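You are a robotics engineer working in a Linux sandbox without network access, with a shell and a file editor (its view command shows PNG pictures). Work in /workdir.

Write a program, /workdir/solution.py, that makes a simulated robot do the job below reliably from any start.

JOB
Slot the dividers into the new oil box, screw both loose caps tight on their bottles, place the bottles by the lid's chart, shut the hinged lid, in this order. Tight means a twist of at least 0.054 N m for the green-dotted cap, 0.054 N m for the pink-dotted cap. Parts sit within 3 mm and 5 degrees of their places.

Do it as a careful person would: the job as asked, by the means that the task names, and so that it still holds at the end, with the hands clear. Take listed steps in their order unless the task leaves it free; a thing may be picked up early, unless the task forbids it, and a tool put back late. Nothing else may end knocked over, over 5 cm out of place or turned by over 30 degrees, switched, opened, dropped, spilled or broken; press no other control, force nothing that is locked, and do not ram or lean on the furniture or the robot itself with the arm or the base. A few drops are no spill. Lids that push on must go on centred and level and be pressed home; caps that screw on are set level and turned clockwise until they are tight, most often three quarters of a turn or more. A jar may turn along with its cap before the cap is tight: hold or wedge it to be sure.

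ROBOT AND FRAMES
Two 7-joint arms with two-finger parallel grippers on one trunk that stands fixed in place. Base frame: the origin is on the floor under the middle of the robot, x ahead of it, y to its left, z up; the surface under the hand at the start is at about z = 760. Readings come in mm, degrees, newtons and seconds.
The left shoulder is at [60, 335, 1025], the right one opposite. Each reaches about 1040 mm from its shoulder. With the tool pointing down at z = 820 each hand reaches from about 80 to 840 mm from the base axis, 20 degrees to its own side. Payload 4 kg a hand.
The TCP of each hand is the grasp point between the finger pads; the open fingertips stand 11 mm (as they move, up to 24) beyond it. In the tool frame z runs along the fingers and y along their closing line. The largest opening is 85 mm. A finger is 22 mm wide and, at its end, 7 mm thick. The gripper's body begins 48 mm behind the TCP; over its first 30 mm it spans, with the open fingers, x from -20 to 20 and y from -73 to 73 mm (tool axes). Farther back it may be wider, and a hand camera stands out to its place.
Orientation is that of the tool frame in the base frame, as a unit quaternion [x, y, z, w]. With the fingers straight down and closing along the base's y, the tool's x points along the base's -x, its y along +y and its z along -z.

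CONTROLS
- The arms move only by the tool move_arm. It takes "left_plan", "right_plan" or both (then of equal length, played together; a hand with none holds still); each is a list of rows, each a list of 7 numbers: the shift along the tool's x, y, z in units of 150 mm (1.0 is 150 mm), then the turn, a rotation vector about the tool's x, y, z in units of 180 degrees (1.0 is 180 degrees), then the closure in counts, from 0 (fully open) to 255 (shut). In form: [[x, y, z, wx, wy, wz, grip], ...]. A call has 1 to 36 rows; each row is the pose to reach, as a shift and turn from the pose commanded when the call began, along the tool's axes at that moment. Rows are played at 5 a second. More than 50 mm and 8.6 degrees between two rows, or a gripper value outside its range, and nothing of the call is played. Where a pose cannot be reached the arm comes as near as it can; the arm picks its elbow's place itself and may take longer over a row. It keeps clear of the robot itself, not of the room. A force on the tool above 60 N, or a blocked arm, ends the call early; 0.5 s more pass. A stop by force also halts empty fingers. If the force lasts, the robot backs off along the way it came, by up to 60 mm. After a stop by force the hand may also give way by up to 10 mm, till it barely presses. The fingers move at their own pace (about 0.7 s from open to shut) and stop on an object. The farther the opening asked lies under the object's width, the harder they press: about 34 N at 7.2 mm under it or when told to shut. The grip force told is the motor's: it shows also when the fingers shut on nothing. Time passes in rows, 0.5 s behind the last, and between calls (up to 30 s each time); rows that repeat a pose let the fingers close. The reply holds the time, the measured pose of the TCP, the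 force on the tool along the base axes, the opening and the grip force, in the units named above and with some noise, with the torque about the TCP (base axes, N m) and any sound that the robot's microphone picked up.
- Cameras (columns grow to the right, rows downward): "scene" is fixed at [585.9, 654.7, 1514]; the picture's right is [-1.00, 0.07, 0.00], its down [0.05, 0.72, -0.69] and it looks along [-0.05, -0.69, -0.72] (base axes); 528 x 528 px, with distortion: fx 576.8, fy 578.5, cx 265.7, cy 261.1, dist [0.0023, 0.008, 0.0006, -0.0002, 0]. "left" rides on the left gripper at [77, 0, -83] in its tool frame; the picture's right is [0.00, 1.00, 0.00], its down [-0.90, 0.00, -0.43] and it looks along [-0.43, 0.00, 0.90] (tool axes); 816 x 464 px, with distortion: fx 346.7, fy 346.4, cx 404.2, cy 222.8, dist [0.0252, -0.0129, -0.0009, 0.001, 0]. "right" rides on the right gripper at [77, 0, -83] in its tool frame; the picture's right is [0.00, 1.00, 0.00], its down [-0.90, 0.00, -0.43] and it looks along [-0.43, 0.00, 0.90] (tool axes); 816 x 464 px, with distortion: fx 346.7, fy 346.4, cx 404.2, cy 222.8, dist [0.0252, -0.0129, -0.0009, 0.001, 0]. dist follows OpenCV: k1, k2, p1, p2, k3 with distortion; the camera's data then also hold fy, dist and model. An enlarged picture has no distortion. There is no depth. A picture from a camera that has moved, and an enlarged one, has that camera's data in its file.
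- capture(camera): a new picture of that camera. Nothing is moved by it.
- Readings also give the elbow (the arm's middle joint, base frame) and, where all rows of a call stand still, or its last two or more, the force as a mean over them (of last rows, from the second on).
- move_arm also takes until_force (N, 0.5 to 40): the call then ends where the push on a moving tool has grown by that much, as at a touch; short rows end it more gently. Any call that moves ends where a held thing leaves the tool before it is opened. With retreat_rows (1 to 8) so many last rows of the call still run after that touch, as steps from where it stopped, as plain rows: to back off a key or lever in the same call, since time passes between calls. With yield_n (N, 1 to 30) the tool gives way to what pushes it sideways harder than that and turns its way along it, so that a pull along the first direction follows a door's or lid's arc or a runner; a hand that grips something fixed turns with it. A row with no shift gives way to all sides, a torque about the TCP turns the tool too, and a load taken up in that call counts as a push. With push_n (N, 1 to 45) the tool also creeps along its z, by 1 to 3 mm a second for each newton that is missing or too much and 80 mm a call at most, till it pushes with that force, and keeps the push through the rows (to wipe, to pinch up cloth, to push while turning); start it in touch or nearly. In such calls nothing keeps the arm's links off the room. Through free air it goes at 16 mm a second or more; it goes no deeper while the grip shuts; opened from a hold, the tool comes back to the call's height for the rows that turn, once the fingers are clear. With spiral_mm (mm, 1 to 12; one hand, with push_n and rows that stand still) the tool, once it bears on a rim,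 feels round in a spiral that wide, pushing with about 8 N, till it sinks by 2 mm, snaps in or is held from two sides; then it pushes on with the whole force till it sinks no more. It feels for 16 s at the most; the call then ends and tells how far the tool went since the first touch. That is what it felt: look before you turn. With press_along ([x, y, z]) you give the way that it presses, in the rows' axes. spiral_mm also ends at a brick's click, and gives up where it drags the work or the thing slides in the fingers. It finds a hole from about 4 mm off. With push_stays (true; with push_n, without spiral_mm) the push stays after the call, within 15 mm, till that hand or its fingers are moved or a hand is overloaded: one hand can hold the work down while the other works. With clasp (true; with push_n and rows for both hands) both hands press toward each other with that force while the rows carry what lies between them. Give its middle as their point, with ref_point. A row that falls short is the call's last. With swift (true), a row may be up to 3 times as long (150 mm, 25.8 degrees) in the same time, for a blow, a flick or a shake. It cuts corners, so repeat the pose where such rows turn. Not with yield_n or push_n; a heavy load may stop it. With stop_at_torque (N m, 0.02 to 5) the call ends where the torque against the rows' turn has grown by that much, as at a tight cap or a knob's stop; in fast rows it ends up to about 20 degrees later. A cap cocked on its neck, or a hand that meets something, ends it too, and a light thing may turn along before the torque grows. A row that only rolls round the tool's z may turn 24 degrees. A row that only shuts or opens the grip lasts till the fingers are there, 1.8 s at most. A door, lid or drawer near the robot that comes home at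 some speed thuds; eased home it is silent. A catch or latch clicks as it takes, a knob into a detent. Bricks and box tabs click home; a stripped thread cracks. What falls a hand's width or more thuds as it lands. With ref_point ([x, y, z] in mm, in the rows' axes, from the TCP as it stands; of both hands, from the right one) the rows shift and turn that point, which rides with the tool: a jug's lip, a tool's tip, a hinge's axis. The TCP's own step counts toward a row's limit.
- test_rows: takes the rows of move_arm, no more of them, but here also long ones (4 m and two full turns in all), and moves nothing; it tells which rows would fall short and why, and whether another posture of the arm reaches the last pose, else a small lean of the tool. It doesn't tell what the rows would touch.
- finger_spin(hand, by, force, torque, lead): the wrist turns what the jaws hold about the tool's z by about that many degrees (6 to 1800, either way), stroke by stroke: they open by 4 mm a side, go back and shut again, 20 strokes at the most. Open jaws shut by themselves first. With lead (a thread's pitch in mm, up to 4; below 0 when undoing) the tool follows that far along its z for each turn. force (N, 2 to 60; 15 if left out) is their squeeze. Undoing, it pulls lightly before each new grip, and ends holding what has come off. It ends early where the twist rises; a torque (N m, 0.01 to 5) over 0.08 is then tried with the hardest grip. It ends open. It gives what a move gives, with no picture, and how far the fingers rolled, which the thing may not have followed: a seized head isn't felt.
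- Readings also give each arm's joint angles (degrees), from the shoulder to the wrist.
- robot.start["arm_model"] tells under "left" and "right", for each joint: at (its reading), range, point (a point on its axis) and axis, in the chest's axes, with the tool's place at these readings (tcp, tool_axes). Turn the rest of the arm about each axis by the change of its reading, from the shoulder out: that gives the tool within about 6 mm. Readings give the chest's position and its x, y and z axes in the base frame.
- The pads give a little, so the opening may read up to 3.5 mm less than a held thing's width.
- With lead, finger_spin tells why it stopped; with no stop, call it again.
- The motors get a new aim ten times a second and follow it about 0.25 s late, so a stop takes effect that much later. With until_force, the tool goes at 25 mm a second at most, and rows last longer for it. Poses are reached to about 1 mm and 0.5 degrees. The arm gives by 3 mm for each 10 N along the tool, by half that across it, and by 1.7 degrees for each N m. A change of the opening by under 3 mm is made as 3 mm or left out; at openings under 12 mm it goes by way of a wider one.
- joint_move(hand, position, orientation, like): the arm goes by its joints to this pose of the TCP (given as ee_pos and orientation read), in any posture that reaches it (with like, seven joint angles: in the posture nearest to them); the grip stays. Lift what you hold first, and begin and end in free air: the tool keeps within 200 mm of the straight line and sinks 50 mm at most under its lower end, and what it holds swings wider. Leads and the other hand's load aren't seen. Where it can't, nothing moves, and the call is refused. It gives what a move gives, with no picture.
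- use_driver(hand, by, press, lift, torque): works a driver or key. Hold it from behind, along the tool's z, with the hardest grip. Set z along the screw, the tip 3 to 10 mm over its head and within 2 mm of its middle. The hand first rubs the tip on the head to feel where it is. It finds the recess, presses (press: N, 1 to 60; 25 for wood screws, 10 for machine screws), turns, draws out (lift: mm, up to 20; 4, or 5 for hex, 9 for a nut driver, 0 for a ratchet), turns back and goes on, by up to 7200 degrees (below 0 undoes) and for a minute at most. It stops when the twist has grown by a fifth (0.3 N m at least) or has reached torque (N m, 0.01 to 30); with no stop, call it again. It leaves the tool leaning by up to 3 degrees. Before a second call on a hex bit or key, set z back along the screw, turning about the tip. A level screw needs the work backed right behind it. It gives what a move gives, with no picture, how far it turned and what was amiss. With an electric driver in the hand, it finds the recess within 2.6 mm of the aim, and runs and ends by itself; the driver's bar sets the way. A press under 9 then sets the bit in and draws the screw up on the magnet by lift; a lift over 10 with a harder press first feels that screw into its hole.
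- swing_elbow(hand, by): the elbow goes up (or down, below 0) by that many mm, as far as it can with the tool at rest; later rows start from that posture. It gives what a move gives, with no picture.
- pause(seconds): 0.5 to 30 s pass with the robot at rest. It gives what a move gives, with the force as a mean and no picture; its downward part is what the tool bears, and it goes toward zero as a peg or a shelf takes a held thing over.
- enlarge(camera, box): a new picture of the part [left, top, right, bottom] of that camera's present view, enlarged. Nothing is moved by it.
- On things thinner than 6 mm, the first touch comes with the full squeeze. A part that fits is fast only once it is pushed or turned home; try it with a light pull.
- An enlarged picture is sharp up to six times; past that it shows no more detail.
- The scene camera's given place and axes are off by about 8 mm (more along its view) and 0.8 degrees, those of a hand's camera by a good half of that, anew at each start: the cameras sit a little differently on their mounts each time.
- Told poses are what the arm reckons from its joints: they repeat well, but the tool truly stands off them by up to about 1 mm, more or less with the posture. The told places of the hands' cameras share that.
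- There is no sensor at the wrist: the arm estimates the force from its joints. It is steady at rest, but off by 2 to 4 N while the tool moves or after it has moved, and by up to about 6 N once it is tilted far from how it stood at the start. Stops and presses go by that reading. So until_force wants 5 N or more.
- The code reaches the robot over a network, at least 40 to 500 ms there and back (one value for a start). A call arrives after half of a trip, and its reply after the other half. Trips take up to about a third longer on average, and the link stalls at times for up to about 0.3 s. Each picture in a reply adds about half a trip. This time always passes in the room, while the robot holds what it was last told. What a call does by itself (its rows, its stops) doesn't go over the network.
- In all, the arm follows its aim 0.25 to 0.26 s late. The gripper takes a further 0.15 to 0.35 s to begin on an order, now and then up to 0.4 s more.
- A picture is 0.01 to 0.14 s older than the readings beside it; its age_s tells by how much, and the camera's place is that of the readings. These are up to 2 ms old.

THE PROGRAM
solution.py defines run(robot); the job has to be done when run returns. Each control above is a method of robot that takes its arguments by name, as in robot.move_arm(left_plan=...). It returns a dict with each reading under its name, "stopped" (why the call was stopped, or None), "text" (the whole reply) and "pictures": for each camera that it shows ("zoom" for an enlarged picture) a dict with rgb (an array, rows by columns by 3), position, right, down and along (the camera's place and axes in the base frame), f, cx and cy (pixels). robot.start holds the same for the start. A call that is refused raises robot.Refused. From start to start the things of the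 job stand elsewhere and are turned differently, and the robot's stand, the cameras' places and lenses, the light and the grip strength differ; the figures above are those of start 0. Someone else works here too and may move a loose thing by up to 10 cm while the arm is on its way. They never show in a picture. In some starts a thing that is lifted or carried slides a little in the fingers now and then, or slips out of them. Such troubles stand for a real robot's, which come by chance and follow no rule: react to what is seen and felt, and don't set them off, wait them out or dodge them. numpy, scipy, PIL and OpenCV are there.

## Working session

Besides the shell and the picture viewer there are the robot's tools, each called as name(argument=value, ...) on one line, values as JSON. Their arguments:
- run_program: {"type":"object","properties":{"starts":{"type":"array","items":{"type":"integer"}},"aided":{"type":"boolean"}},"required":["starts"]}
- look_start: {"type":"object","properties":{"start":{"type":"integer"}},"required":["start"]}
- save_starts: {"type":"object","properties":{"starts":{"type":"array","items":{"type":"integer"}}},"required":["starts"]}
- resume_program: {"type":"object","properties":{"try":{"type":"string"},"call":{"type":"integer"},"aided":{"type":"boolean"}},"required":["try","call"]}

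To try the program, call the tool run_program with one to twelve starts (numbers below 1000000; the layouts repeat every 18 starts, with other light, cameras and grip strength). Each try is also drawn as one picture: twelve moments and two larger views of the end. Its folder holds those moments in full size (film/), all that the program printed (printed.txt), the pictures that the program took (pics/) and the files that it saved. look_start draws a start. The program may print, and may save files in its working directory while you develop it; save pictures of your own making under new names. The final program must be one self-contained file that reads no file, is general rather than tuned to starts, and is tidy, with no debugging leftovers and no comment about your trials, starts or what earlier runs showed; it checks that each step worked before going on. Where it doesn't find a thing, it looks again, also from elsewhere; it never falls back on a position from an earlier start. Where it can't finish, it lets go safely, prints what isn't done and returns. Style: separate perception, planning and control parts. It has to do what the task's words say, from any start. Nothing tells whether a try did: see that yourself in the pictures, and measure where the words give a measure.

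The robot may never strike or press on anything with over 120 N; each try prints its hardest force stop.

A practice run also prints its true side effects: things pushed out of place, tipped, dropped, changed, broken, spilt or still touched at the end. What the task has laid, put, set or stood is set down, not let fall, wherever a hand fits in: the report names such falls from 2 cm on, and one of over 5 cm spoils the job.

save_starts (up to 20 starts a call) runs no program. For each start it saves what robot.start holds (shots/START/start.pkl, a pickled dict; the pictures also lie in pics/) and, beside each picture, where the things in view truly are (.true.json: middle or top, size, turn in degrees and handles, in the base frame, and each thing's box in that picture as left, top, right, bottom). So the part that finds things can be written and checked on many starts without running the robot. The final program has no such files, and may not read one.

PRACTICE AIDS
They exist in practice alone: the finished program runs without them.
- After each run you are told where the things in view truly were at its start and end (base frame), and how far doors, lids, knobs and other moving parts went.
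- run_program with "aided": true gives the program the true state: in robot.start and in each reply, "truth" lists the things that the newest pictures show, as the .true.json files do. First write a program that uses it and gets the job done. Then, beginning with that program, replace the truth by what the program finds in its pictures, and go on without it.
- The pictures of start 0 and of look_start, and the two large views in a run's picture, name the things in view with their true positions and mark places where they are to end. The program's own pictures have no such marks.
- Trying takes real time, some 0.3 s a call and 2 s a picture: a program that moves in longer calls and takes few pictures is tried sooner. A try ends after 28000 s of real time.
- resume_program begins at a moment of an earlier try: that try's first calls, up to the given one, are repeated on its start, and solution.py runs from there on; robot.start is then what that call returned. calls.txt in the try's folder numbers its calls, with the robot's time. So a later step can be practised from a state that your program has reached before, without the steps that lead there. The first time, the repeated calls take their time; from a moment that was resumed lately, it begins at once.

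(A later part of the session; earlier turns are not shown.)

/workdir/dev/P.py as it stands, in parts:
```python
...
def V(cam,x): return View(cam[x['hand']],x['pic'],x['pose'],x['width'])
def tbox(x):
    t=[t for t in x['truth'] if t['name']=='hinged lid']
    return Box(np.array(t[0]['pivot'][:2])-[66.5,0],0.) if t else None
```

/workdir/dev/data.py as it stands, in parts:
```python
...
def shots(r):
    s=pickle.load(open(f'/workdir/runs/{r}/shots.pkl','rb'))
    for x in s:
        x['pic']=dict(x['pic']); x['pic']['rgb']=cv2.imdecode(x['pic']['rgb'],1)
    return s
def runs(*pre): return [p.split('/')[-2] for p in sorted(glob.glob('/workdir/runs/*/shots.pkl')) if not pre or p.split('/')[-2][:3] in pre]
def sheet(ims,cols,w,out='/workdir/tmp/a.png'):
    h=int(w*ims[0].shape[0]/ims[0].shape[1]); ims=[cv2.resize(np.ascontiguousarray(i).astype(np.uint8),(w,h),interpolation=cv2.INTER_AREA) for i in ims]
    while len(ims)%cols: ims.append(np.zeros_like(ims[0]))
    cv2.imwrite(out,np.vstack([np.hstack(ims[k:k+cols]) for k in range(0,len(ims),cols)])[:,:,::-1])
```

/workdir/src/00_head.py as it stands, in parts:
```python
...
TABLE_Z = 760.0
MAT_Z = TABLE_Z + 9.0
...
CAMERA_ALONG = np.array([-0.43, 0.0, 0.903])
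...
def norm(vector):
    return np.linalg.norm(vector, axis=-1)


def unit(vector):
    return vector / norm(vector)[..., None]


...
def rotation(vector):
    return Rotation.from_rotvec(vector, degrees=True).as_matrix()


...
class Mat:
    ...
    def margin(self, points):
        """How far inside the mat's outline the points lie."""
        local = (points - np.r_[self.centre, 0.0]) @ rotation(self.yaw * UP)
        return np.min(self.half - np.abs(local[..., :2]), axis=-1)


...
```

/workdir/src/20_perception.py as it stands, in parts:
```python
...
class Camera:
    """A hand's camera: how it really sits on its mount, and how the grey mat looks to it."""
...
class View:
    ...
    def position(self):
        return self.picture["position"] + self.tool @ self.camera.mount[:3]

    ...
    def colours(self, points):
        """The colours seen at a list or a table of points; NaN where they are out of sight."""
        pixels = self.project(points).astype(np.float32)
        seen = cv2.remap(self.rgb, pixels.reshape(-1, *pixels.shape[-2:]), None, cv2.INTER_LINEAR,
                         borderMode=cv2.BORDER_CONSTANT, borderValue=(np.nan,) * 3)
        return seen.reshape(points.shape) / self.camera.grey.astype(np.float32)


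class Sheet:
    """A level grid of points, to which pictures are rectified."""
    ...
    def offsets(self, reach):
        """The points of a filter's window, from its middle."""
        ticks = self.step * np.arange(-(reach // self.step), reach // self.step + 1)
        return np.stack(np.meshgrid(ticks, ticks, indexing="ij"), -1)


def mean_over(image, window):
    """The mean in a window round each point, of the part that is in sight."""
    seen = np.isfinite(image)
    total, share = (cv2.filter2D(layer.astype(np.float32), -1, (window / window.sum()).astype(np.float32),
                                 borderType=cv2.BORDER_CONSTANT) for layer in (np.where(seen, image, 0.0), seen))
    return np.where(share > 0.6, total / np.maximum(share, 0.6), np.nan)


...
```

```bash
cd /workdir; cat dev/aided.py dev/data.py dev/P.py dev/t_box.py
```

```text
import pickle, time
CHART=['pepper','mandarin','juniper','jasmine','chamomile','rose','patchouli','lime','clove']
class Camera:
    def __init__(s,robot,name): pass
class Spy:
    def __init__(s,robot):
        s.r=robot; s.start=robot.start; s.Refused=robot.Refused; s.truth=robot.start.get('truth'); s.prev=None; s.shots=[]; s.t=0
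    def __getattr__(s,name):
        f=getattr(s.r,name)
        def call(**kw):
            r=f(**kw)
            if r.get('truth'): s.truth=r['truth']
            h='left' if 'left_plan' in kw or kw.get('hand')=='left' else 'right'
            extra=[l for l in r['text'].split('\n') if not l.startswith(('left','right','time_s','chest'))]
            opts={k:v for k,v in kw.items() if 'plan' not in k}
            if name=='test_rows': print('  test',h,r['text'][:200])
            elif h+'_ee_pos' in r:
                s.t=r['time_s']
                e=Rotation.from_quat(r[h+'_orientation']).as_euler('ZYX',degrees=True)
                print(' ',h[0],name[:4],len(kw.get(h+'_plan',[])),opts or '',r[h+'_ee_pos'],'%.0f %.0f %.0f'%(e[0],-e[1],wrap(e[2]-180)),'F',r[h+'_force'],'w',r[h+'_gripper_width'],round(r[h+'_finger_force']),'J',np.round(r[h+'_joint angles']).astype(int).tolist(),'t',r['time_s'],extra or '')
            if s.truth and h+'_ee_pos' in r and name!='test_rows':
                wd=r[h+'_gripper_width']; Rm=Rotation.from_quat(r[h+'_orientation']).as_matrix(); pp=np.array(r[h+'_ee_pos'])
                if 1<wd<27 and r[h+'_finger_force']>10:
                    c=[t for t in s.truth if 'yaw' in t and (('divider' in t['name'])==(wd<5))]
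                    t=min(c,key=lambda t:norm(np.array(t['centre'])-pp-Rm[:,2]*(27 if wd<5 else 30))) if c else None
                    if t: print('      H'+'ELD',h[0],t['name'],((np.array(t['centre'])-pp)@Rm).round(1).tolist(),'tilt',t['tilt'],'lean %.0f'%np.degrees(np.arccos(np.clip(-Rm[2,2],-1,1))))
            if s.truth:
                now={}
                for t in s.truth:
                    k=t['name']
                    while k in now: k+='+'
                    now[k]=(t['centre'],t.get('yaw',t.get('now')),t.get('tilt'))
                if s.prev:
                        p=s.prev.get(k)
                        if p is None or norm(np.array(v[0])-p[0])>1.5 or abs(wrap(v[1]-p[1]))>3 or abs((v[2] or 0)-(p[2] or 0))>1.5:
                            print('      TRUE',k,*v); s.prev[k]=v
                else: s.prev=now
            return r
        return call
class Aided(Job):
    def __init__(s,robot):
        s.spy=Spy(robot); super().__init__(s.spy); s.hint={}
    def shoot(s,arm,tag,target=None,half=60):
        if target is None: r=s.spy.capture(camera=arm.name); p=r['pictures'][arm.name]
        else:
            m=arm.measured(); R=axes(m); c=m[:3]+R@CAMERA_AT; d=(target-c)@R
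            z=d@CAMERA_ALONG; u=404.2+346.7*d[1]/z; v=222.8+346.4*(d@[-.903,0,-.43])/z; h=max(68,346.7*half/z); hv=h*464/816
            u=np.clip(u,h,816-h); v=np.clip(v,hv,464-hv)
            r=s.spy.enlarge(camera=arm.name,box=[int(u-h),int(v-hv),int(u+h),int(v+hv)]); p=r['pictures']['zoom']
        p=dict(p); p['rgb']=cv2.imencode('.png',p['rgb'])[1]
        s.spy.shots.append(dict(tag=tag,hand=arm.name,pic=p,truth=s.spy.truth,pose=arm.measured(),width=arm.width,target=target,t=s.spy.t))
    def refresh(s):
        w=s.world; w.items=[]; w.dividers=[]
        for t in s.spy.truth:
            c=np.array(t['centre'],float); n=t['name']
            if n=='hinged lid':
                w.box=Box(np.array(t['pivot'][:2])-[66.5,0],0.); w.lid=t['now']
                w.mat=w.mat or Mat(w.box.centre+[-15.5,0],np.array([127.5,276]),0.)
            elif 'divider' in n: w.dividers.append(Divider(c+(16 if abs(t['tilt']-90)>70 else 0)*UP,t['yaw'],LONG if 'long' in n else SHORT))
            elif 'cap' in n or 'bottle' in n:
                kind='cap' if 'cap' in n else 'open' if t['size'][2]<58 else 'bottle'
                axis=UP
                if t['tilt']>45:
                    axis=heading(t['yaw']+90); axis=axis*np.sign(axis@s.hint.get(n,[-1,0,0] if kind=='cap' else [0,1,0]))
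                col={'green-dotted':'lime','pink-dotted':'rose'}.get(n.split()[0],n.split()[0])
                w.items.append(Item(kind,c-HEIGHT[kind]/2*axis,axis,col))
        for b in [i for i in w.items if i.kind=='open']:
            for c in [i for i in w.items if i.kind=='cap' and norm(i.base-b.base-43*b.axis)<6]:
                w.items=[i for i in w.items if i is not c]; b.kind='bottle'
        if not w.holders: w.holders=[replace(d) for d in w.dividers]
    def look_closely(s,arm,item):
        s.shoot(arm,'close %s %s'%(item.kind,item.colour),item.top if item.upright else item.middle,70)
        old=s.world.items; s.refresh(); new=[i for i in s.world.items if i.colour==item.colour and (i.kind=='cap')==(item.kind=='cap')][0]; s.world.items=old
        if norm(new.base-item.base)>10: raise Setback('moved')
        item.base,item.axis=new.base,new.axis
    def look_at_divider(s,arm,d):
        s.shoot(arm,'divider')
        old=s.world.dividers,s.world.items; s.refresh(); new=min(s.world.dividers,key=lambda e:norm(e.top-d.top)); s.world.dividers,s.world.items=old
        if norm(new.top-d.top)>10: raise Setback('moved')
    def look_at_held(s,arm):
        m=arm.measured(); s.shoot(arm,'held',m[:3]+axes(m)@([55,0,40] if arm.width<5 else [0,0,35]),35 if arm.width<5 else 80)
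    def lay_elsewhere(s,arm,item):
        up,down=plan_to_lay_elsewhere(arm.name,s.world,item); a=axes(down)@axes(up).T@item.axis
        super().lay_elsewhere(arm,item); s.hint[({'lime':'green','rose':'pink'}[item.colour]+'-dotted cap') if item.kind=='cap' else item.colour+' oil bottle']=a
    def calibrate(s,arm):
        c=s.world.box.point(0,0,RIM_Z); f=facing(arm.name,c); sg=1 if arm.name=='right' else -1
        for k,(side,lean,dist) in enumerate([(f+sg*145,0,300),(f+sg*50,15,190),(f-sg*40,15,330),(f-sg*130,0,190)]):
            v=reachable_viewpoint(arm.name,s.world,c,side,lean,dist)
            if v is None: print('no view',k); continue
            arm.travel(s.world,v,85.); s.shoot(arm,'calib',c,170)
    def survey(s,arm):
        b=s.world.box
        for y in (70,260):
            v=reachable_viewpoint(arm.name,s.world,b.point(-50,y,MAT_Z),-10,0,380)
            arm.travel(s.world,v,0.); s.shoot(arm,'survey')
        s.refresh()
    def attempt(s,f,*a):
        print('==',f.__name__,[getattr(x,'colour','') for x in a],'t',s.spy.t)
        try: f(*a)
        except Setback as e:
            print('!! SETBACK',e); s.fails+=1
            for arm in (s.left,s.right):
                if arm.pose[2]<950:
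                    s.shoot(arm,'setback'); arm.release(12); arm.rise(60)
            if s.fails>6: raise Unfinished('fails')
    def run(s):
        s.fails=0; L,R,w=s.left,s.right,s.world
        s.park(L); R.move([pose((470,-40,1120),180)],0.); s.shoot(R,'overview'); s.refresh()
        s.calibrate(R)
        for y,x in ((-195,-40),(-195,40)):
            R.travel(w,reachable_viewpoint('right',w,w.box.point(x,y,MAT_Z+20),90,10,300),85.); s.shoot(R,'dividers')
        for k in range(8):
            s.refresh(); todo=[t for t in w.box.slots() if not any(norm(d.top-t.top)<3 for d in w.dividers)]
            if not todo: break
            d=[d for d in w.dividers if d.length==todo[0].length and not w.box.holds(d.top) and d.top[2]>795]
            if not d: break
            s.attempt(s.insert,R,d[0],todo[0])
            R.travel(w,reachable_viewpoint('right',w,w.box.point(0,0,RIM_Z),R.pose[3],15,230),85.); s.shoot(R,'box',w.box.point(0,0,RIM_Z),170)
        s.park(R)
        c=w.box.lid_point(LID_OPEN,68,0,CHART_DEPTH)
        v=viewpoint(c,-170,-28,290); L.travel(w,v,85.); s.shoot(L,'chart',c,140)
        s.calibrate(L)
        for k in range(12):
            s.survey(L); todo=[c for c in ('lime','rose') if c not in s.tight]
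            if not todo: break
            b=[i for i in w.items if i.colour==todo[0] and i.kind!='cap'][0]
            if not b.upright: s.attempt(s.stand_up,L,b)
            elif b.kind=='bottle': s.attempt(s.tighten,b)
            elif not room_to_turn(w,b,b.base): s.attempt(s.transfer,L,b,next(p for p in free_spots(w,b) if room_to_turn(w,b,p)))
            else:
                c=[i for i in w.items if i.colour==todo[0] and i.kind=='cap'][0]
                s.attempt(s.screw_on,L,c,b) if c.upright else s.attempt(s.stand_up,L,c)
        cells={n:w.box.cell(k//3,2-k%3) for k,n in enumerate(CHART)}
        for k in range(16):
            s.refresh()
            todo=[i for i in w.items if i.kind=='bottle' and norm(i.base-cells[i.colour])>3]
            if not todo: break
            b=min(todo,key=lambda i:(not i.upright,i.base[1]))
            s.attempt(s.transfer,L,b,cells[b.colour]) if b.upright else s.attempt(s.stand_up,L,b)
            if k%3==2: s.survey(L)
        L.travel(w,reachable_viewpoint('left',w,w.box.point(0,0,RIM_Z),-30,20,260),85.); s.shoot(L,'box',w.box.point(0,0,RIM_Z),170)
        print('OFF',[(i.colour,(i.base-cells[i.colour]).round(1).tolist()) for i in w.items if i.kind=='bottle'])
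        s.attempt(s.swing_lid)
        arm=L if L.pose[2]<1000 else R
        arm.travel(w,reachable_viewpoint(arm.name,w,w.box.point(-65,0,RIM_Z),180 if arm is R else -180,-25,230),85.); s.shoot(arm,'shut',w.box.point(-30,0,RIM_Z+15),170)
        s.park(L); s.park(R)
def run(robot):
    job=Aided(robot)
    try: job.run()
    except Exception:
        import traceback; traceback.print_exc(file=__import__('sys').stdout)
    pickle.dump(job.spy.shots,open('shots.pkl','wb'))
    print(' '*3100); print('END t',job.spy.t,'fails',job.fails)
import pickle,cv2,numpy as np,glob,os
def shots(r):
    s=pickle.load(open(f'/workdir/runs/{r}/shots.pkl','rb'))
    for x in s:
        x['pic']=dict(x['pic']); x['pic']['rgb']=cv2.imdecode(x['pic']['rgb'],1)
    return s
def runs(*pre): return [p.split('/')[-2] for p in sorted(glob.glob('/workdir/runs/*/shots.pkl')) if not pre or p.split('/')[-2][:3] in pre]
def sheet(ims,cols,w,out='/workdir/tmp/a.png'):
    h=int(w*ims[0].shape[0]/ims[0].shape[1]); ims=[cv2.resize(np.ascontiguousarray(i).astype(np.uint8),(w,h),interpolation=cv2.INTER_AREA) for i in ims]
    while len(ims)%cols: ims.append(np.zeros_like(ims[0]))
    cv2.imwrite(out,np.vstack([np.hstack(ims[k:k+cols]) for k in range(0,len(ims),cols)])[:,:,::-1])
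import sys; sys.path.insert(0,'/workdir/dev')
from data import *
import time,warnings
for f in ('00_head','20_perception','30_planning'): exec(compile(open(f'/workdir/src/{f}.py').read(),f,'exec'))
np.set_printoptions(precision=2,suppress=True,linewidth=200)
def V(cam,x): return View(cam[x['hand']],x['pic'],x['pose'],x['width'])
def tbox(x):
    t=[t for t in x['truth'] if t['name']=='hinged lid']
    return Box(np.array(t[0]['pivot'][:2])-[66.5,0],0.) if t else None
from P import *
C={}
for r in runs(*sys.argv[1:]):
    s=shots(r); cam={'left':Camera(),'right':Camera()}; t=time.time()
    v=V(cam,s[0]); b=spot_box(v); tb=tbox(s[0])
    if b is None: print(r,'no box'); continue
    cam['right'].grey=grey_of_mat(v,b); out='%s coarse %s %.0f'%(r,b.centre-tb.centre,b.yaw)
    for h in('right','left'):
        xs=[x for x in s if x['tag']=='calib' and x['hand']==h]
        if not xs: continue
        vs=[V(cam,x) for x in xs]; cam[h].grey=np.nanmedian([grey_of_mat(v,b) for v in vs],axis=0)
        b2=fit_box(vs,b,True)
        if b2 is None: out+=' FAIL'; continue
        b=b2; each=[fit_box([v],b) for v in vs]
        out+='\n   %s %s %.2f m %s g %s spread %s'%(h[0],b.centre-tbox(xs[0]).centre,b.yaw,cam[h].mount,cam[h].grey.round(),np.std([[*e.centre,e.yaw] for e in each if e],axis=0))+' n%d'%sum(e is not None for e in each)
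    print(out,'%.1fs'%(time.time()-t)); C[r]={h:(c.mount,c.grey) for h,c in cam.items()}
old=pickle.load(open('/workdir/tmp/cal.pkl','rb')) if os.path.exists('/workdir/tmp/cal.pkl') else {}
pickle.dump({**old,**C},open('/workdir/tmp/cal.pkl','wb'))
```

View /workdir/start0/pics/000_scene.png

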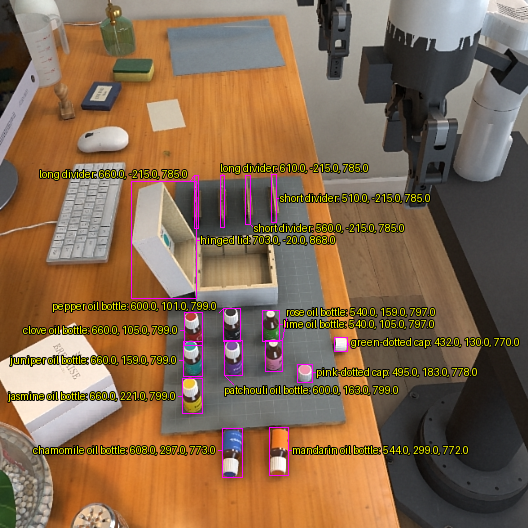

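```bash
cd /workdir/dev; cat t_cal.py; cat mock.py; python -c "
from data import *
print(runs())
s=shots('015_start100')
print([(i,x['tag'],x['hand'][0]) for i,x in enumerate(s)])
sheet([x['pic']['rgb'] for x in s if x['tag'] in('overview','dividers','survey')][:6],2,816)
"
```

```text
from P import *
import P
cal=pickle.load(open('/workdir/tmp/cal.pkl','rb'))
def bundle(vs,box,free_f=False,free_z=False):
    camera=vs[0].camera; x=np.r_[box.centre,box.yaw,camera.mount,0,0]; f0=[(v.picture['f'],v.picture.get('fy',v.picture['f'])) for v in vs]
    S=[]
    for view,inner in product(vs,(False,True)):
        rim=rim_edges(inner); e=Edges(box.place(rim.points),rim.along@box.axes.T,rim.outward@box.axes.T)
        o,fall,n=trace(view,e,whiteness if inner else warmth,1.5); g=fall>(.08 if inner else .25)
        S.append((view,rim.points[g],n[g]@view.turn,inner,rim.outward[g]))
    def m(t,split=False):
        camera.mount=t[3:9]; b=Box(t[:2],t[2]); out=[]
        for v,p,n,inner,ow in S:
            a=v.picture['along']; d=b.place(p+t[10]*UP)-v.position; at=v.turn@a; d=d-(d@at)[:,None]*at*t[9]
            N=n@v.turn.T; out.append(np.sum(d*N,1)*np.sign(np.sum(N*ow,1)))
        return out if split else np.concatenate(out)
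    x=settle(m,x,np.r_[30,30,10,5,5,5,.5,.5,.5,.05 if free_f else 1e-6,5 if free_z else 1e-6],.4)
    r=m(x,True); return x,np.sqrt(np.mean(np.clip(np.concatenate(r),-1,1)**2)),np.median(np.concatenate(r[0::2])),np.median(np.concatenate(r[1::2]))
for r in ['015_start0','015_start9','015_start100','014_start22','014_start39']:
    s=shots(r); cam={'left':Camera(),'right':Camera()}
    for h in cam:
        cam[h].mount,cam[h].grey=cal[r][h]
        xs=[x for x in s if x['tag']=='calib' and x['hand']==h]; tb=tbox(xs[0])
        ex=[x for x in s if x['hand']==h and x['tag'] in('survey','overview','dividers')][:2 if h=='left' else 3]
        vs=[V(cam,x) for x in xs+ex]; b=fit_box(vs,tb,True) or tb
        for kw in({},{'free_f':1},{'free_z':1}):
            x,rms,mo,mi=bundle(vs,b,**kw); print(r[4:],h[0],x[:2]-tb.centre,'%.2f'%x[2],x[3:9],'f %.3f z %.1f'%tuple(x[9:]),'rms %.2f out %.2f in %.2f'%(rms,mo,mi))
import sys,json,pickle,numpy as np,importlib,io,contextlib,time
sys.path.insert(0,'.')
import solution as S
from scipy.spatial.transform import Rotation as Rot
class Mock:
    class Refused(Exception): pass
    def __init__(s,k):
        st=pickle.load(open(f'shots/{k}/start.pkl','rb')); s.t=0
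        s.p={h:np.array(st[h+'_ee_pos'],float) for h in('left','right')}; s.R={h:Rot.from_quat(st[h+'_orientation']).as_matrix() for h in s.p}
        s.w={h:85. for h in s.p}; s.held={h:None for h in s.p}
        seen={}
        for c in('scene','left','right'):
            for t in json.load(open(f'shots/{k}/pics/000_{c}.true.json'))['things']: seen[(t['name'],tuple(t['centre']))]=t
        s.T=list(seen.values())
        for t in s.T:
            t['c']=np.array(t['centre'],float); t['a']=S.UP.copy()
            if 'yaw' in t: t['x']=S.heading(t['yaw'])
            if 45<t.get('tilt',0)<135:
                a=S.heading(t['yaw']+90); t['a']=a*np.sign(a@([-1,0,0] if 'cap' in t['name'] else [0,1,0]))
        s.start=s.reply()
    def reply(s,stopped=None):
        r=dict(stopped=stopped,text='',time_s=round(s.t,1),truth=[])
        for h in s.p:
            r.update({h+'_ee_pos':s.p[h].round(1).tolist(),h+'_orientation':Rot.from_matrix(s.R[h]).as_quat().round(3).tolist(),h+'_gripper_width':round(s.w[h],1),h+'_force':[0,0,0],h+'_finger_force':0,h+'_elbow':[0,0,2000],h+'_joint angles':[0,0,0,0,0,90,0]})
        for t in s.T:
            u={k:v for k,v in t.items() if k not in 'cax'}; u['centre']=t['c'].round().tolist()
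            if 'yaw' in t: u['yaw']=round(S.azimuth(t['x'])); u['tilt']=round(np.degrees(np.arccos(np.clip(t['a'][2],-1,1))))
            r['truth'].append(u)
        return r
    def move_arm(s,left_plan=None,right_plan=None,**kw):
        h='left' if left_plan else 'right'; rows=np.array(left_plan or right_plan); assert len(rows)<=36
        p0,R0=s.p[h],s.R[h]; pp,Rp=p0,R0
        for r in rows:
            p=p0+R0@r[:3]*150; R=R0@S.rotation(r[3:6]*180); d=S.rotation_vector(Rp.T@R)
            assert S.norm(p-pp)<=50,S.norm(p-pp); assert S.norm(d)<=8.6 or (S.norm(d[:2])<1e-6 and S.norm(p-pp)<1e-6 and S.norm(d)<24),d
            s.t+=max(.2,S.norm(p-pp)/25 if 'until_force' in kw else 0); pp,Rp=p,R
        s.t+=.8
        for t in s.held[h] or []:
            t['c']=p+R@R0.T@(t['c']-p0); t['a']=R@R0.T@t['a']; t['x']=R@R0.T@t['x']
        s.p[h],s.R[h]=p,R; w=85*(1-rows[-1,6]/255)
        if s.held[h] is not None and w>s.w[h]+1:
            for t in s.held[h]:
                if p[2]<875 and h=='left' or 'divider' in t['name']: t['c']=t['c']+[0,0,2.5 if 'divider' not in t['name'] else 1.5]
            s.held[h]=None
        if s.held[h] is None:
            s.w[h]=w
            if w<1:
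                g=p+R[:,2]*18
                c=[(S.norm(t['c']+t['a']*({'div':10,'cap':0}.get('div' if 'divider' in t['name'] else t['name'][-3:],22 if h=='left' else -10))-g),k) for k,t in enumerate(s.T) if 'yaw' in t]
                d,k=min(c)
                if d<14:
                    t=s.T[k]; s.held[h]=[t]; s.w[h]=2.8 if 'divider' in t['name'] else 20.5 if h=='left' else 24.8
                    s.held[h]+=[u for u in s.T if u is not t and 'yaw' in u and S.norm(u['c']-t['c'])<30 and S.norm((u['c']-t['c'])[:2])<4]
                    if h=='right' and 'divider' not in t['name']: s.held[h]=[]; s.w[h]=24.8
        return s.reply()
    def test_rows(s,**kw): return dict(text='ok')
    def finger_spin(s,hand,**kw): s.held[hand]=None; s.w[hand]=29; s.t+=15; return s.reply('the twist at the wrist rose to the torque asked for')
    def capture(s,camera): return dict(text='',pictures={camera:dict(rgb=np.zeros((4,4,3),np.uint8))})
    def enlarge(s,camera,box): return s.capture('zoom')
if __name__=='__main__':
    import os; ks=[int(a) for a in sys.argv[1:]] or range(18)
    for k in ks:
        m=Mock(k); out=io.StringIO(); t=time.time(); os.chdir('tmp')
        with contextlib.redirect_stdout(out): S.run(m)
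        os.chdir('..'); L=[l for l in out.getvalue().split('\n') if l not in('.','')]
        open(f'tmp/mock{k}.txt','w').write('\n'.join(L))
        print(k,'cpu %.0f'%(time.time()-t),'calls',sum(l.startswith(('  l','  r')) for l in L),[l for l in L if l.startswith(('!!','END','no view')) or 'Error' in l or 'Unfin' in l])
['012_start0', '012_start5', '012_start9', '014_start0', '014_start22', '014_start39', '014_start53', '014_start68', '014_start9', '015_start0', '015_start100', '015_start113', '015_start9']
[(0, 'overview', 'r'), (1, 'calib', 'r'), (2, 'calib', 'r'), (3, 'calib', 'r'), (4, 'calib', 'r'), (5, 'dividers', 'r'), (6, 'dividers', 'r'), (7, 'divider', 'r'), (8, 'held', 'r'), (9, 'held', 'r'), (10, 'held', 'r'), (11, 'box', 'r'), (12, 'divider', 'r'), (13, 'held', 'r'), (14, 'held', 'r'), (15, 'held', 'r'), (16, 'box', 'r'), (17, 'divider', 'r'), (18, 'held', 'r'), (19, 'held', 'r'), (20, 'box', 'r'), (21, 'divider', 'r'), (22, 'held', 'r'), (23, 'held', 'r'), (24, 'setback', 'r'), (25, 'box', 'r'), (26, 'chart', 'l'), (27, 'calib', 'l'), (28, 'calib', 'l'), (29, 'calib', 'l'), (30, 'calib', 'l'), (31, 'survey', 'l'), (32, 'survey', 'l'), (33, 'close cap lime', 'l'), (34, 'close open lime', 'l'), (35, 'survey', 'l'), (36, 'survey', 'l'), (37, 'close bottle lime', 'l'), (38, 'setback', 'l'), (39, 'setback', 'r'), (40, 'survey', 'l'), (41, 'survey', 'l'), (42, 'close bottle lime', 'l'), (43, 'held', 'l'), (44, 'survey', 'l'), (45, 'survey', 'l'), (46, 'close cap rose', 'l'), (47, 'close open rose', 'l'), (48, 'survey', 'l'), (49, 'survey', 'l'), (50, 'close bottle rose', 'l'), (51, 'held', 'l'), (52, 'survey', 'l'), (53, 'survey', 'l'), (54, 'close bottle lime', 'l'), (55, 'held', 'l'), (56, 'close bottle pepper', 'l'), (57, 'held', 'l'), (58, 'close bottle clove',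 'l'), (59, 'held', 'l'), (60, 'survey', 'l'), (61, 'survey', 'l'), (62, 'close bottle rose', 'l'), (63, 'held', 'l'), (64, 'close bottle juniper', 'l'), (65, 'held', 'l'), (66, 'close bottle patchouli', 'l'), (67, 'held', 'l'), (68, 'survey', 'l'), (69, 'survey', 'l'), (70, 'close bottle chamomile', 'l'), (71, 'held', 'l'), (72, 'close bottle mandarin', 'l'), (73, 'held', 'l'), (74, 'close bottle jasmine', 'l'), (75, 'held', 'l'), (76, 'survey', 'l'), (77, 'survey', 'l'), (78, 'box', 'l'), (79, 'shut', 'l')]
```

View /workdir/tmp/a.png

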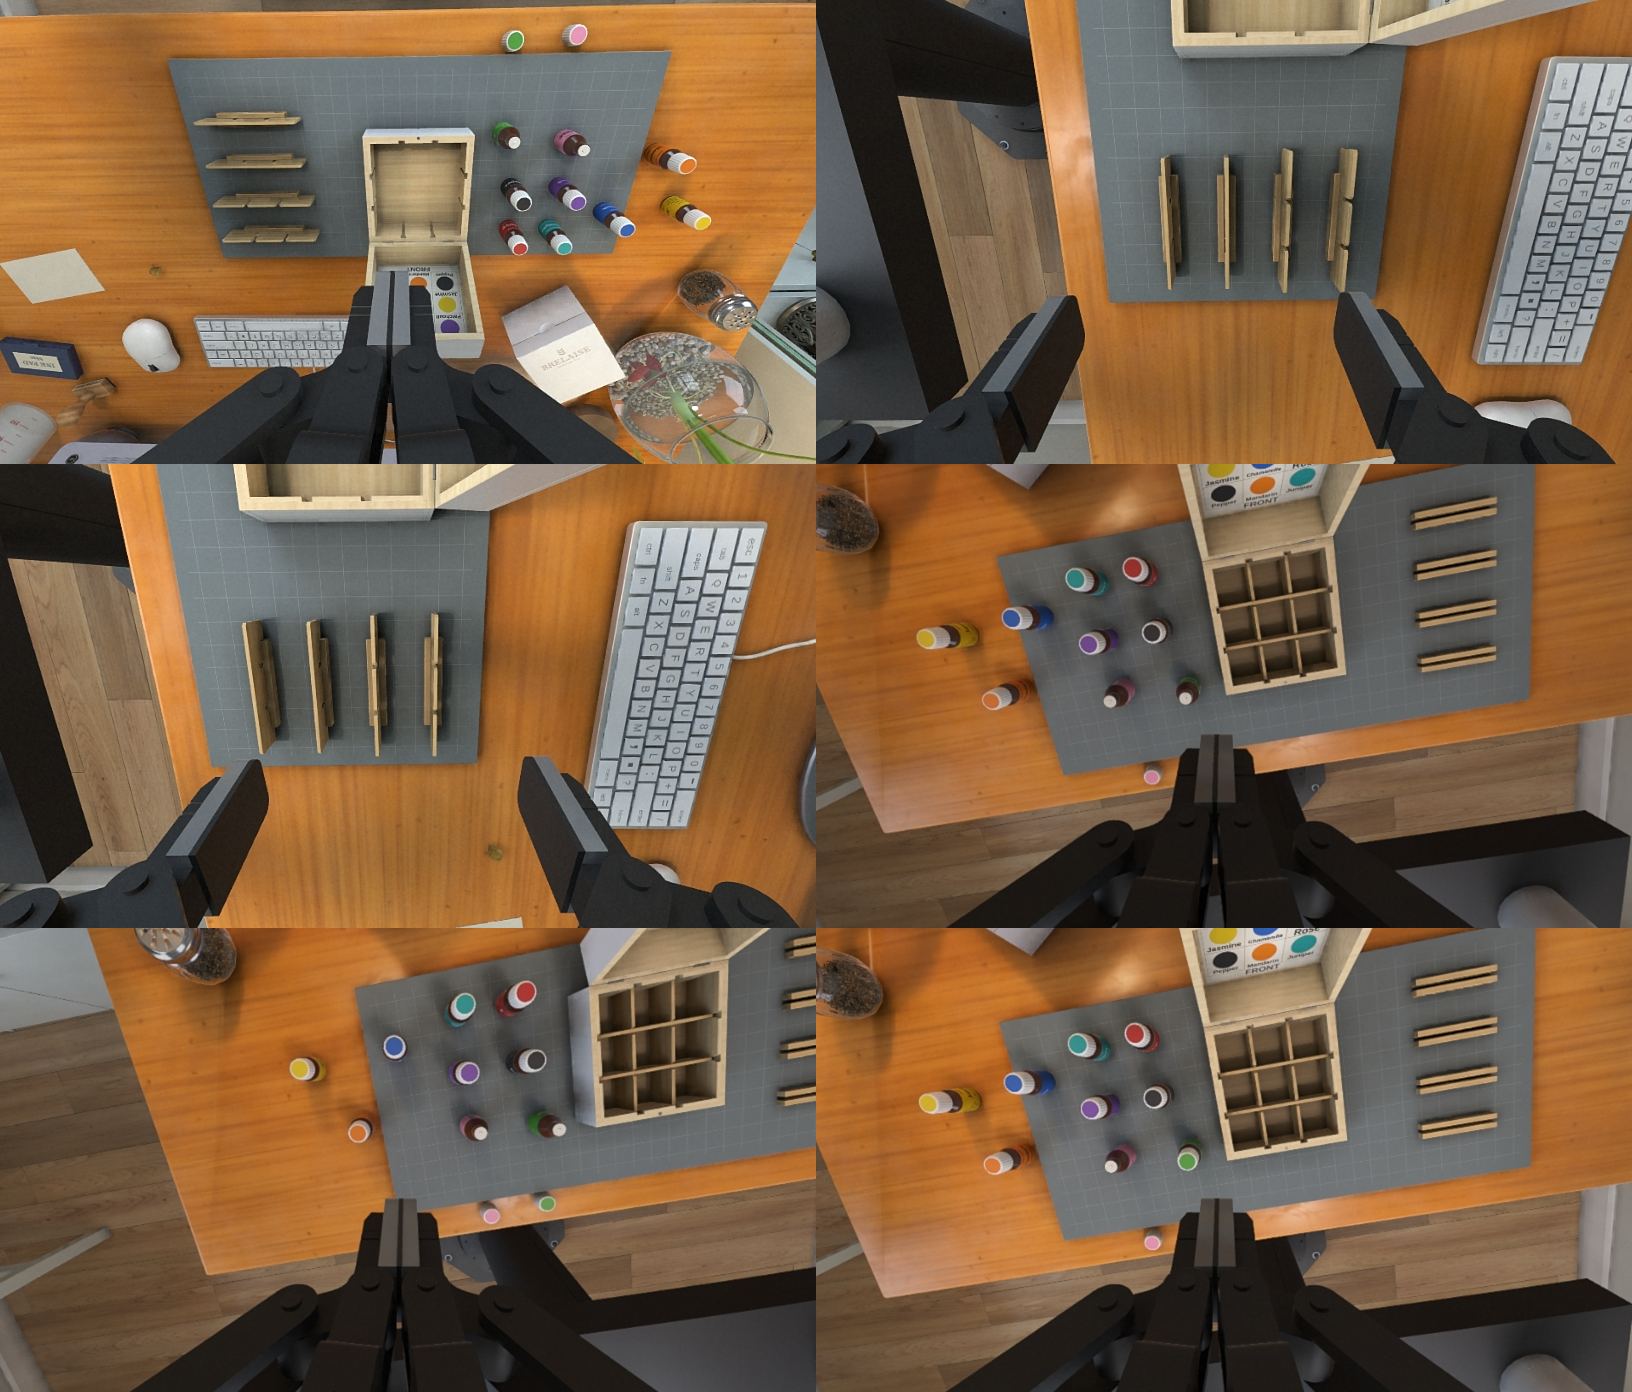

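```bash
cd /workdir/dev; cat > t_ba.py <<'EOF'
from P import *
from scipy.sparse import lil_matrix
def rays(p,uv):
    K=np.array([[p['f'],0,p['cx']],[0,p.get('fy',p['f']),p['cy']],[0,0,1]])
    n=cv2.undistortPoints(uv.reshape(-1,1,2).astype(np.float64),K,np.array(p.get('dist',np.zeros(5)),float)).reshape(-1,2)
    return np.c_[n,np.ones(len(n))]@np.array([p['right'],p['down'],p['along']])
def run(r,h,tags):
    s=shots(r); xs=[x for x in s if x['hand']==h and x['tag'].split()[0] in tags][:14]
    cam={h:Camera()}; vs=[V(cam,x) for x in xs]
    sift=cv2.SIFT_create(2500,contrastThreshold=.015); F=[]
    for v in vs:
        g=cv2.cvtColor(v.picture['rgb'],cv2.COLOR_RGB2GRAY); m=cv2.erode(np.isfinite(v.rgb[...,0]).astype(np.uint8),np.ones((25,25)))
        k,d=sift.detectAndCompute(g,m); F.append((rays(v.picture,np.array([q.pt for q in k])-.25),d))
    M=[]
    for i in range(len(vs)):
        for j in range(i):
            mm=[a for a,b in cv2.BFMatcher().knnMatch(F[i][1],F[j][1],k=2) if a.distance<.7*b.distance]
            if len(mm)<8: continue
            a=unit(F[i][0][[m.queryIdx for m in mm]]); b=unit(F[j][0][[m.trainIdx for m in mm]])
            A=vs[i].position+a*((765-vs[i].position[2])/a[:,2:]); B=vs[j].position+b*((765-vs[j].position[2])/b[:,2:])
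            g=norm(A-B)<25
            if g.sum()>8 and norm(vs[i].position-vs[j].position)>40: M.append((i,j,a[g][:150],b[g][:150]))
    n=len(vs)
    def res(t,full=False):
        out=[];P=[]
        def ray(i,a):
            v=vs[i]; e=t[7+6*i:13+6*i]; R=rotation(e[3:])@rotation(v.tool@t[3:6]); al=v.tool@CAMERA_ALONG
            a=unit(a+(a@al)[:,None]*al*t[6])
            return v.picture['position']+v.tool@t[:3]+e[:3],a@R.T
        for i,j,a,b in M:
            p,a=ray(i,a); q,b=ray(j,b); c=np.cross(a,b); nn=unit(c); out.append(nn@(p-q))
            P.append(p+a*(np.sum(np.cross(q-p,b)*c,1)/np.sum(c*c,1))[:,None])
        o=np.concatenate(out)
        return (o,np.vstack(P)) if full else o
    for nm,sl in (('rigid',[1e-6,1e-6,1e-6]),('perview',[1e-6,.5,.1]),('perview+f',[.03,.5,.1])):
        slack=np.r_[6,6,6,.5,.5,.5,sl[0],np.tile(np.repeat(sl[1:],3),n)]
        t=np.zeros(len(slack))
        for sc in (3,.6,.3): 
            def c(z):
                m=res(z*slack)/sc; return np.r_[np.sign(m)*np.sqrt(np.log1p(m*m))*.4,z]
            t=least_squares(c,t/slack,max_nfev=15).x*slack
        o,Pt=res(t,True); z=Pt[np.abs(o)<.4,2]; hh,e=np.histogram(z,np.arange(750,790,1.)); 
        print(r,h,nm,len(o),'mad %.2f'%np.median(np.abs(o)),t[:6],'f %.4f'%t[6],'z',np.median(z[(z>755)&(z<764.5)]).round(1),np.median(z[(z>764.5)&(z<774)]).round(1),'pv',np.std(t[7:].reshape(-1,6),0))
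    return t
cal=pickle.load(open('/workdir/tmp/cal.pkl','rb'))
for r in ['015_start100','015_start0','015_start9']:
    run(r,'right',('overview','calib','dividers','divider','box')); print('   rim',cal[r]['right'][0])
EOF
time python t_ba.py
```

```text
015_start100 right rigid 452 mad 0.39 [-0.87  3.8   5.93 -0.3  -0.05  0.51] f 0.0000 z 758.5 769.8 pv [0. 0. 0. 0. 0. 0.]
015_start100 right perview 452 mad 0.26 [ 1.26  3.53  3.09 -0.24 -0.29  0.24] f 0.0000 z 760.3 772.0 pv [0.09 0.12 0.06 0.03 0.02 0.01]
015_start100 right perview+f 452 mad 0.26 [ 1.34  3.39  2.75 -0.25 -0.29  0.23] f 0.0166 z 760.2 768.7 pv [0.07 0.13 0.07 0.03 0.01 0.01]
   rim [-0.83  5.01  5.46 -0.34 -0.16  1.22]
015_start0 right rigid 400 mad 0.30 [ 5.16 -2.37  2.94  0.54  0.26  0.62] f 0.0000 z 763.0 768.0 pv [0. 0. 0. 0. 0. 0.]
015_start0 right perview 400 mad 0.21 [ 5.36 -3.    1.31  0.49  0.22  0.37] f -0.0000 z 756.8 769.7 pv [0.1  0.06 0.06 0.01 0.01 0.01]
015_start0 right perview+f 400 mad 0.21 [ 5.27 -3.05  1.67  0.49  0.2   0.37] f -0.0020 z 757.2 770.0 pv [0.1  0.06 0.06 0.01 0.01 0.01]
   rim [ 4.74 -3.04  1.46  0.31  0.12  0.94]
015_start9 right rigid 1297 mad 0.39 [-3.49  0.08 -0.64 -0.2   0.2   0.19] f 0.0000 z 762.5 769.9 pv [0. 0. 0. 0. 0. 0.]
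015_start9 right perview 1297 mad 0.17 [-4.03  0.39  1.12 -0.15  0.29  0.26] f 0.0000 z 760.5 772.8 pv [0.13 0.18 0.1  0.02 0.03 0.03]
015_start9 right perview+f 1297 mad 0.17 [-3.83  0.31  0.47 -0.16  0.29  0.22] f 0.0059 z 760.6 773.0 pv [0.13 0.19 0.09 0.03 0.03 0.03]
   rim [-5.54  1.27  4.17  0.27  0.27 -0.29]
real	0m54.971s
user	1m23.028s
sys	0m0.922s
```

```bash
cd /workdir/dev; python -c "
from data import *
s=shots('015_start100')
sheet([s[i]['pic']['rgb'] for i in (7,8,9,10,11,17,18,19,26,33,34,37)],3,544)
for i in (7,8,9,18,19,33,34,37): print(s[i]['pose'].round(), s[i]['pic']['f'])
"
```

```text
[ 610. -215.  857.   90.   -0.    0.] 346.7
[ 610. -216.  862.   90.    0.   -0.] 1391.4
[540.  -1. 861. 180.  -0.  -0.] 1391.4
[ 510. -215.  862.  -90.   -0.    0.] 1391.4
[559. -21. 861. -90.  -0.   0.] 1391.4
[382.  84. 832.   0.  -0.   0.] 904.9
[480.  82. 891. 124.   0.   0.] 964.8
[483.  81. 880. -30.  -0.   0.] 894.5
```

View /workdir/tmp/a.png

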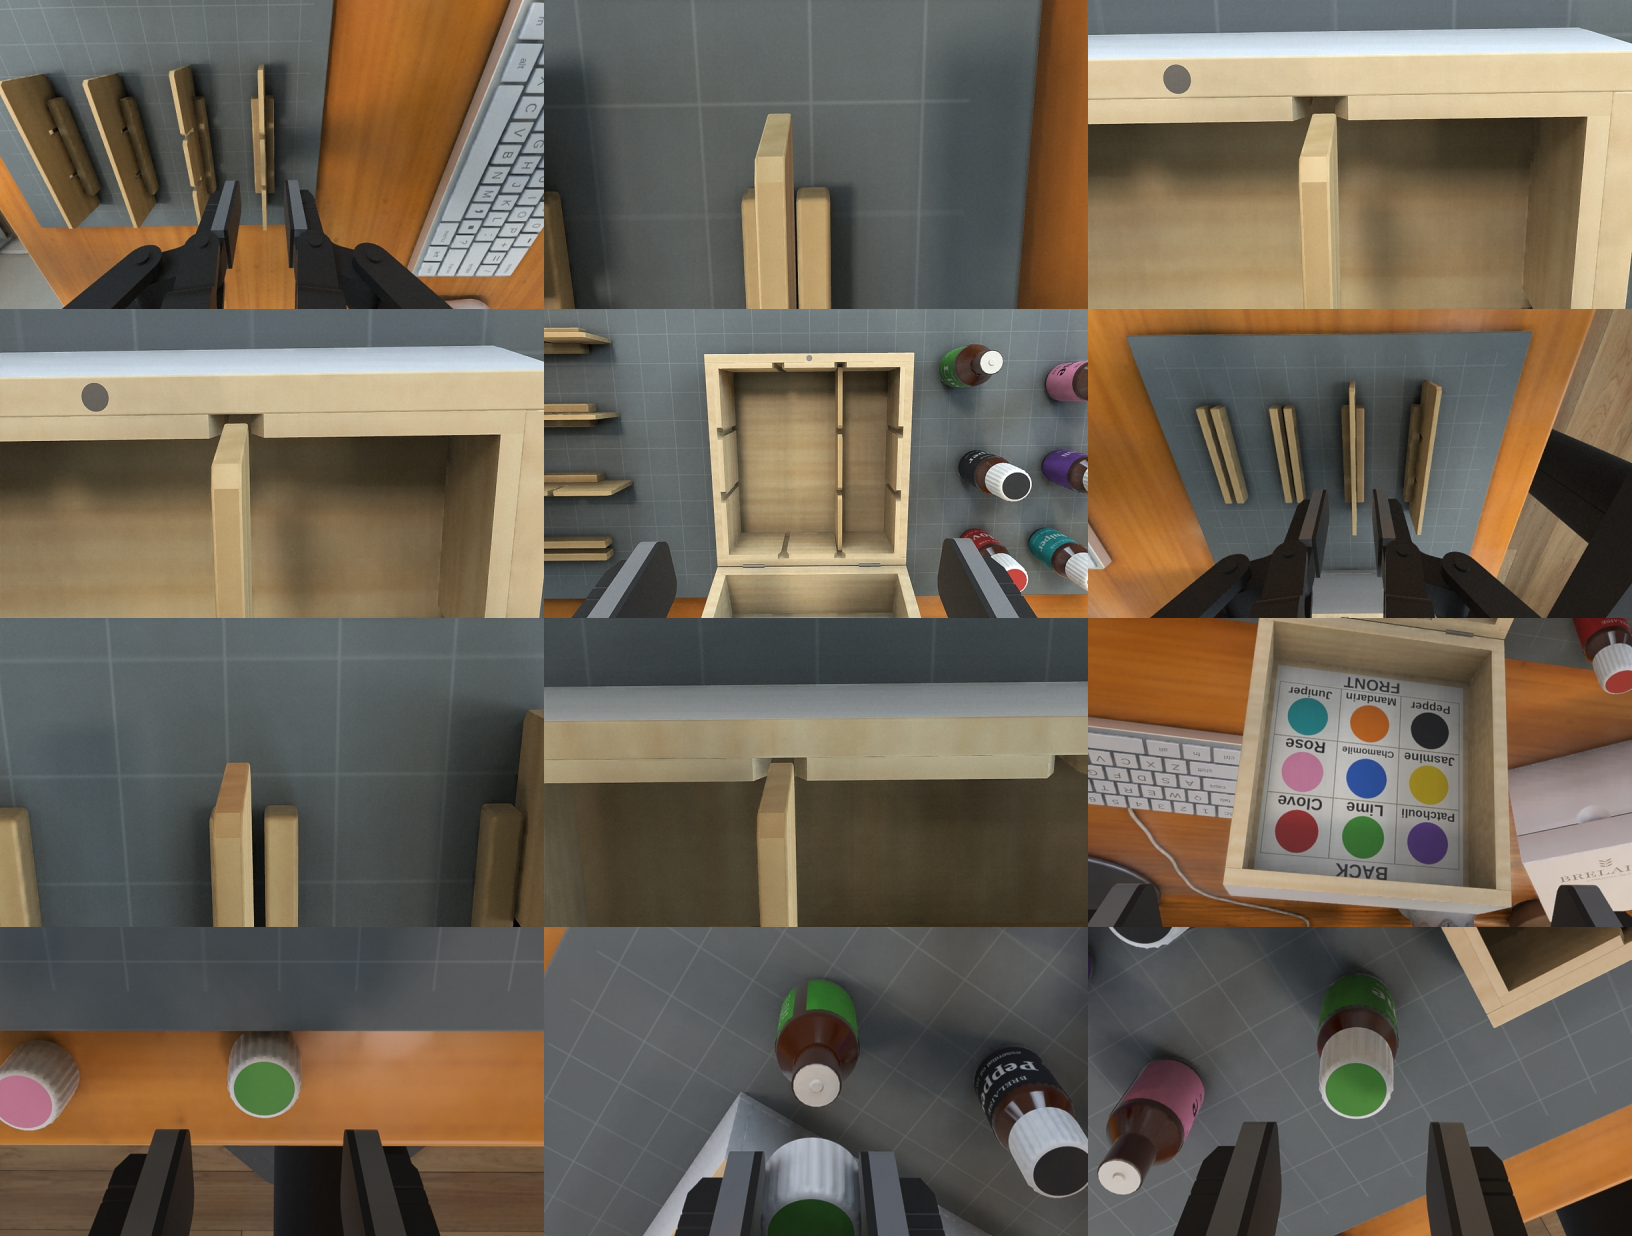

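```bash
cd /workdir/dev; cat > t_ring.py <<'EOF'
from P import *
cal=pickle.load(open('/workdir/tmp/cal.pkl','rb'))
def paleness(c): return 2*c.min(-1)-c.max(-1)
def ring_contrast(image, sheet, bright, dark, sectors=6):
    o=sheet.offsets(max(*bright,*dark)); r=norm(o); sec=np.floor(np.arctan2(o[...,1],o[...,0])/(2*np.pi)*sectors)%sectors
    b=np.array([mean_over(image,(sec==k)&(r>=bright[0])&(r<=bright[1])) for k in range(sectors)])
    d=np.array([mean_over(image,(sec==k)&(r>=dark[0])&(r<=dark[1])) for k in range(sectors)])
    return b,d
def titems(x):
    out=[]
    for t in x['truth']:
        n=t['name']; c=np.array(t['centre'],float)
        if 'cap' in n or 'bottle' in n:
            k='cap' if 'cap' in n else 'open' if t['size'][2]<58 else 'bottle'
            out.append([k,c,t['tilt']>45,n.split()[0],t['yaw']])
    for b in [i for i in out if i[0]=='open']:
        for c in [i for i in out if i[0]=='cap' and norm(i[1]-b[1])<30 and not i[2] and norm((i[1]-b[1])[:2])<5]:
            out=[i for i in out if i is not c]; b[0]='bottle'; b[1]=b[1]+[0,0,2]
    return out
if __name__=='__main__':
  for r in runs(*sys.argv[1:]):
    if r not in cal: continue
    s=shots(r); cam={'left':Camera(),'right':Camera()}
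    for h in cam: cam[h].mount,cam[h].grey=cal[r][h]
    xs=[x for x in s if x['tag']=='survey'][:2]
    if len(xs)<2: continue
    vs=[V(cam,x) for x in xs]; b=tbox(xs[0]); mat=Mat(b.centre+[-16,0],np.array([128,276]),0.)
    sh=Sheet(b.centre+[-220,-100],b.centre+[200,440],1.); T=titems(xs[0]); T+=[t for t in titems(xs[1]) if not any(norm(t[1]-u[1])<3 for u in T)]
    out=r; t0=time.time()
    for kind,h,br,dk in (('bottle',60,(8.6,10.4),(3,7)),('cap',17,(8.6,10.4),(3,7)),('open',56,(0,5.5),(8,11)),('lying',11.5,(0,7.5),(15,18))):
        S=np.full(sh.xy.shape[:2],-9.)
        for g in (TABLE_Z,MAT_Z):
            sc=[]
            for v in vs:
                B,D=ring_contrast(paleness(v.colours(sh.at(g+h))),sh,br,dk)
                m=np.minimum((B-D).min(0),B.min(0)-.3) if kind!='lying' else np.minimum((B-D).min(0),B.min(0)-.6)
                sc.append(maximum_filter(np.nan_to_num(m,nan=-1),5)+.01*np.nan_to_num(m))
            S=np.where((mat.margin(sh.at(g))>-6)==(g==MAT_Z),np.min(sc,0),S)
        pk=np.argwhere((S==maximum_filter(S,21))&(S>0.02)); tr=[];fa=[]; seen=set()
        for p in pk:
            xy=sh.xy[tuple(p)]; m=[k for k,t in enumerate(T) if (t[2] if kind=='lying' else t[0]==kind and not t[2]) and norm(t[1][:2]-xy)<(27 if kind=='lying' else 5)]
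            if m: tr.append(S[tuple(p)]); seen.add(m[0])
            else:
                o=min(T,key=lambda t:norm(t[1][:2]-xy)); fa.append((round(S[tuple(p)],2),o[0][0] if norm(o[1][:2]-xy)<25 else (xy-b.centre).astype(int).tolist()))
        n=sum((t[2] if kind=='lying' else t[0]==kind and not t[2]) for t in T)
        out+='\n  %s %d/%d min %.2f false %s'%(kind,len(seen),n,min(tr,default=9),[(float(a),b_) for a,b_ in sorted(fa,key=lambda f:-f[0])[:3]])
    print(out,'%.1fs'%(time.time()-t0))
EOF
python t_ring.py 2>&1 | grep -v Warn
```

```text
014_start0
  bottle 4/5 min 0.44 false [(0.04, 'o'), (0.03, 'b'), (0.03, 'b')]
  cap 1/1 min 0.52 false [(0.21, 'b'), (0.14, 'b'), (0.08, 'b')]
  open 2/2 min 0.65 false [(0.08, [65, 44]), (0.05, 'b'), (0.04, 'b')]
  lying 1/3 min 0.13 false [(0.73, [15, 347]), (0.7, [-49, 349]), (0.11, [102, 227])] 4.0s
014_start22
  bottle 5/6 min 0.58 false [(0.04, 'o'), (0.03, [22, 99]), (0.02, 'o')]
  cap 0/2 min 9.00 false [(0.16, 'b'), (0.14, 'b'), (0.12, 'b')]
  open 2/2 min 0.69 false [(0.1, 'b'), (0.09, 'b'), (0.06, 'b')]
  lying 1/1 min 1.29 false [(0.13, [102, 160]), (0.07, [26, 262]), (0.06, [-38, 206])] 3.7s
014_start39
  bottle 6/7 min 0.17 false [(0.05, 'o'), (0.04, 'o'), (0.04, 'b')]
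  cap 2/2 min 0.45 false [(0.23, 'b'), (0.12, 'b'), (0.11, 'b')]
  open 2/2 min 0.64 false [(0.39, 'b'), (0.11, [-58, 46]), (0.09, 'b')]
  lying 0/0 min 9.00 false [(0.27, [105, 262]), (0.11, 'b'), (0.07, [70, -18])] 3.8s
014_start9
  bottle 5/5 min 0.12 false [(0.03, 'b'), (0.03, [42, 89]), (0.03, 'b')]
  cap 1/1 min 0.27 false [(0.12, 'b'), (0.06, [-34, 67]), (0.05, 'c')]
  open 2/2 min 0.45 false [(0.12, 'b'), (0.1, [68, 23]), (0.07, 'b')]
  lying 2/3 min 0.53 false [(0.07, [102, 155]), (0.06, [-27, 90]), (0.05, [-11, 153])] 3.8s
015_start0
  bottle 3/5 min 0.64 false [(0.46, 'b'), (0.03, 'b'), (0.03, 'b')]
  cap 1/1 min 0.35 false [(0.16, 'b'), (0.14, 'b'), (0.08, 'c')]
  open 2/2 min 0.63 false [(0.06, 'b'), (0.06, [66, 47]), (0.05, 'b')]
  lying 2/3 min 0.68 false [(0.86, [14, 346]), (0.12, [103, 231]), (0.09, [94, 268])] 3.7s
015_start100
  bottle 5/7 min 0.43 false [(0.03, 'b'), (0.03, 'b'), (0.02, [-93, 182])]
  cap 0/2 min 9.00 false [(0.18, 'b'), (0.12, 'b'), (0.11, 'b')]
  open 2/2 min 0.62 false [(0.17, 'b'), (0.07, [65, 32]), (0.06, [61, 75])]
  lying 0/0 min 9.00 false [(0.08, [17, 262]), (0.08, [101, 166]), (0.07, [-8, 156])] 3.6s
015_start9
  bottle 5/5 min 0.06 false [(0.02, 'b')]
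  cap 1/1 min 0.28 false [(0.11, 'b'), (0.04, [-35, 65]), (0.03, 'c')]
  open 2/2 min 0.36 false [(0.17, 'b'), (0.09, 'b'), (0.08, [66, 30])]
  lying 2/3 min 0.43 false [(0.06, [-26, 91]), (0.05, [-11, 153]), (0.04, 'c')] 3.6s
```

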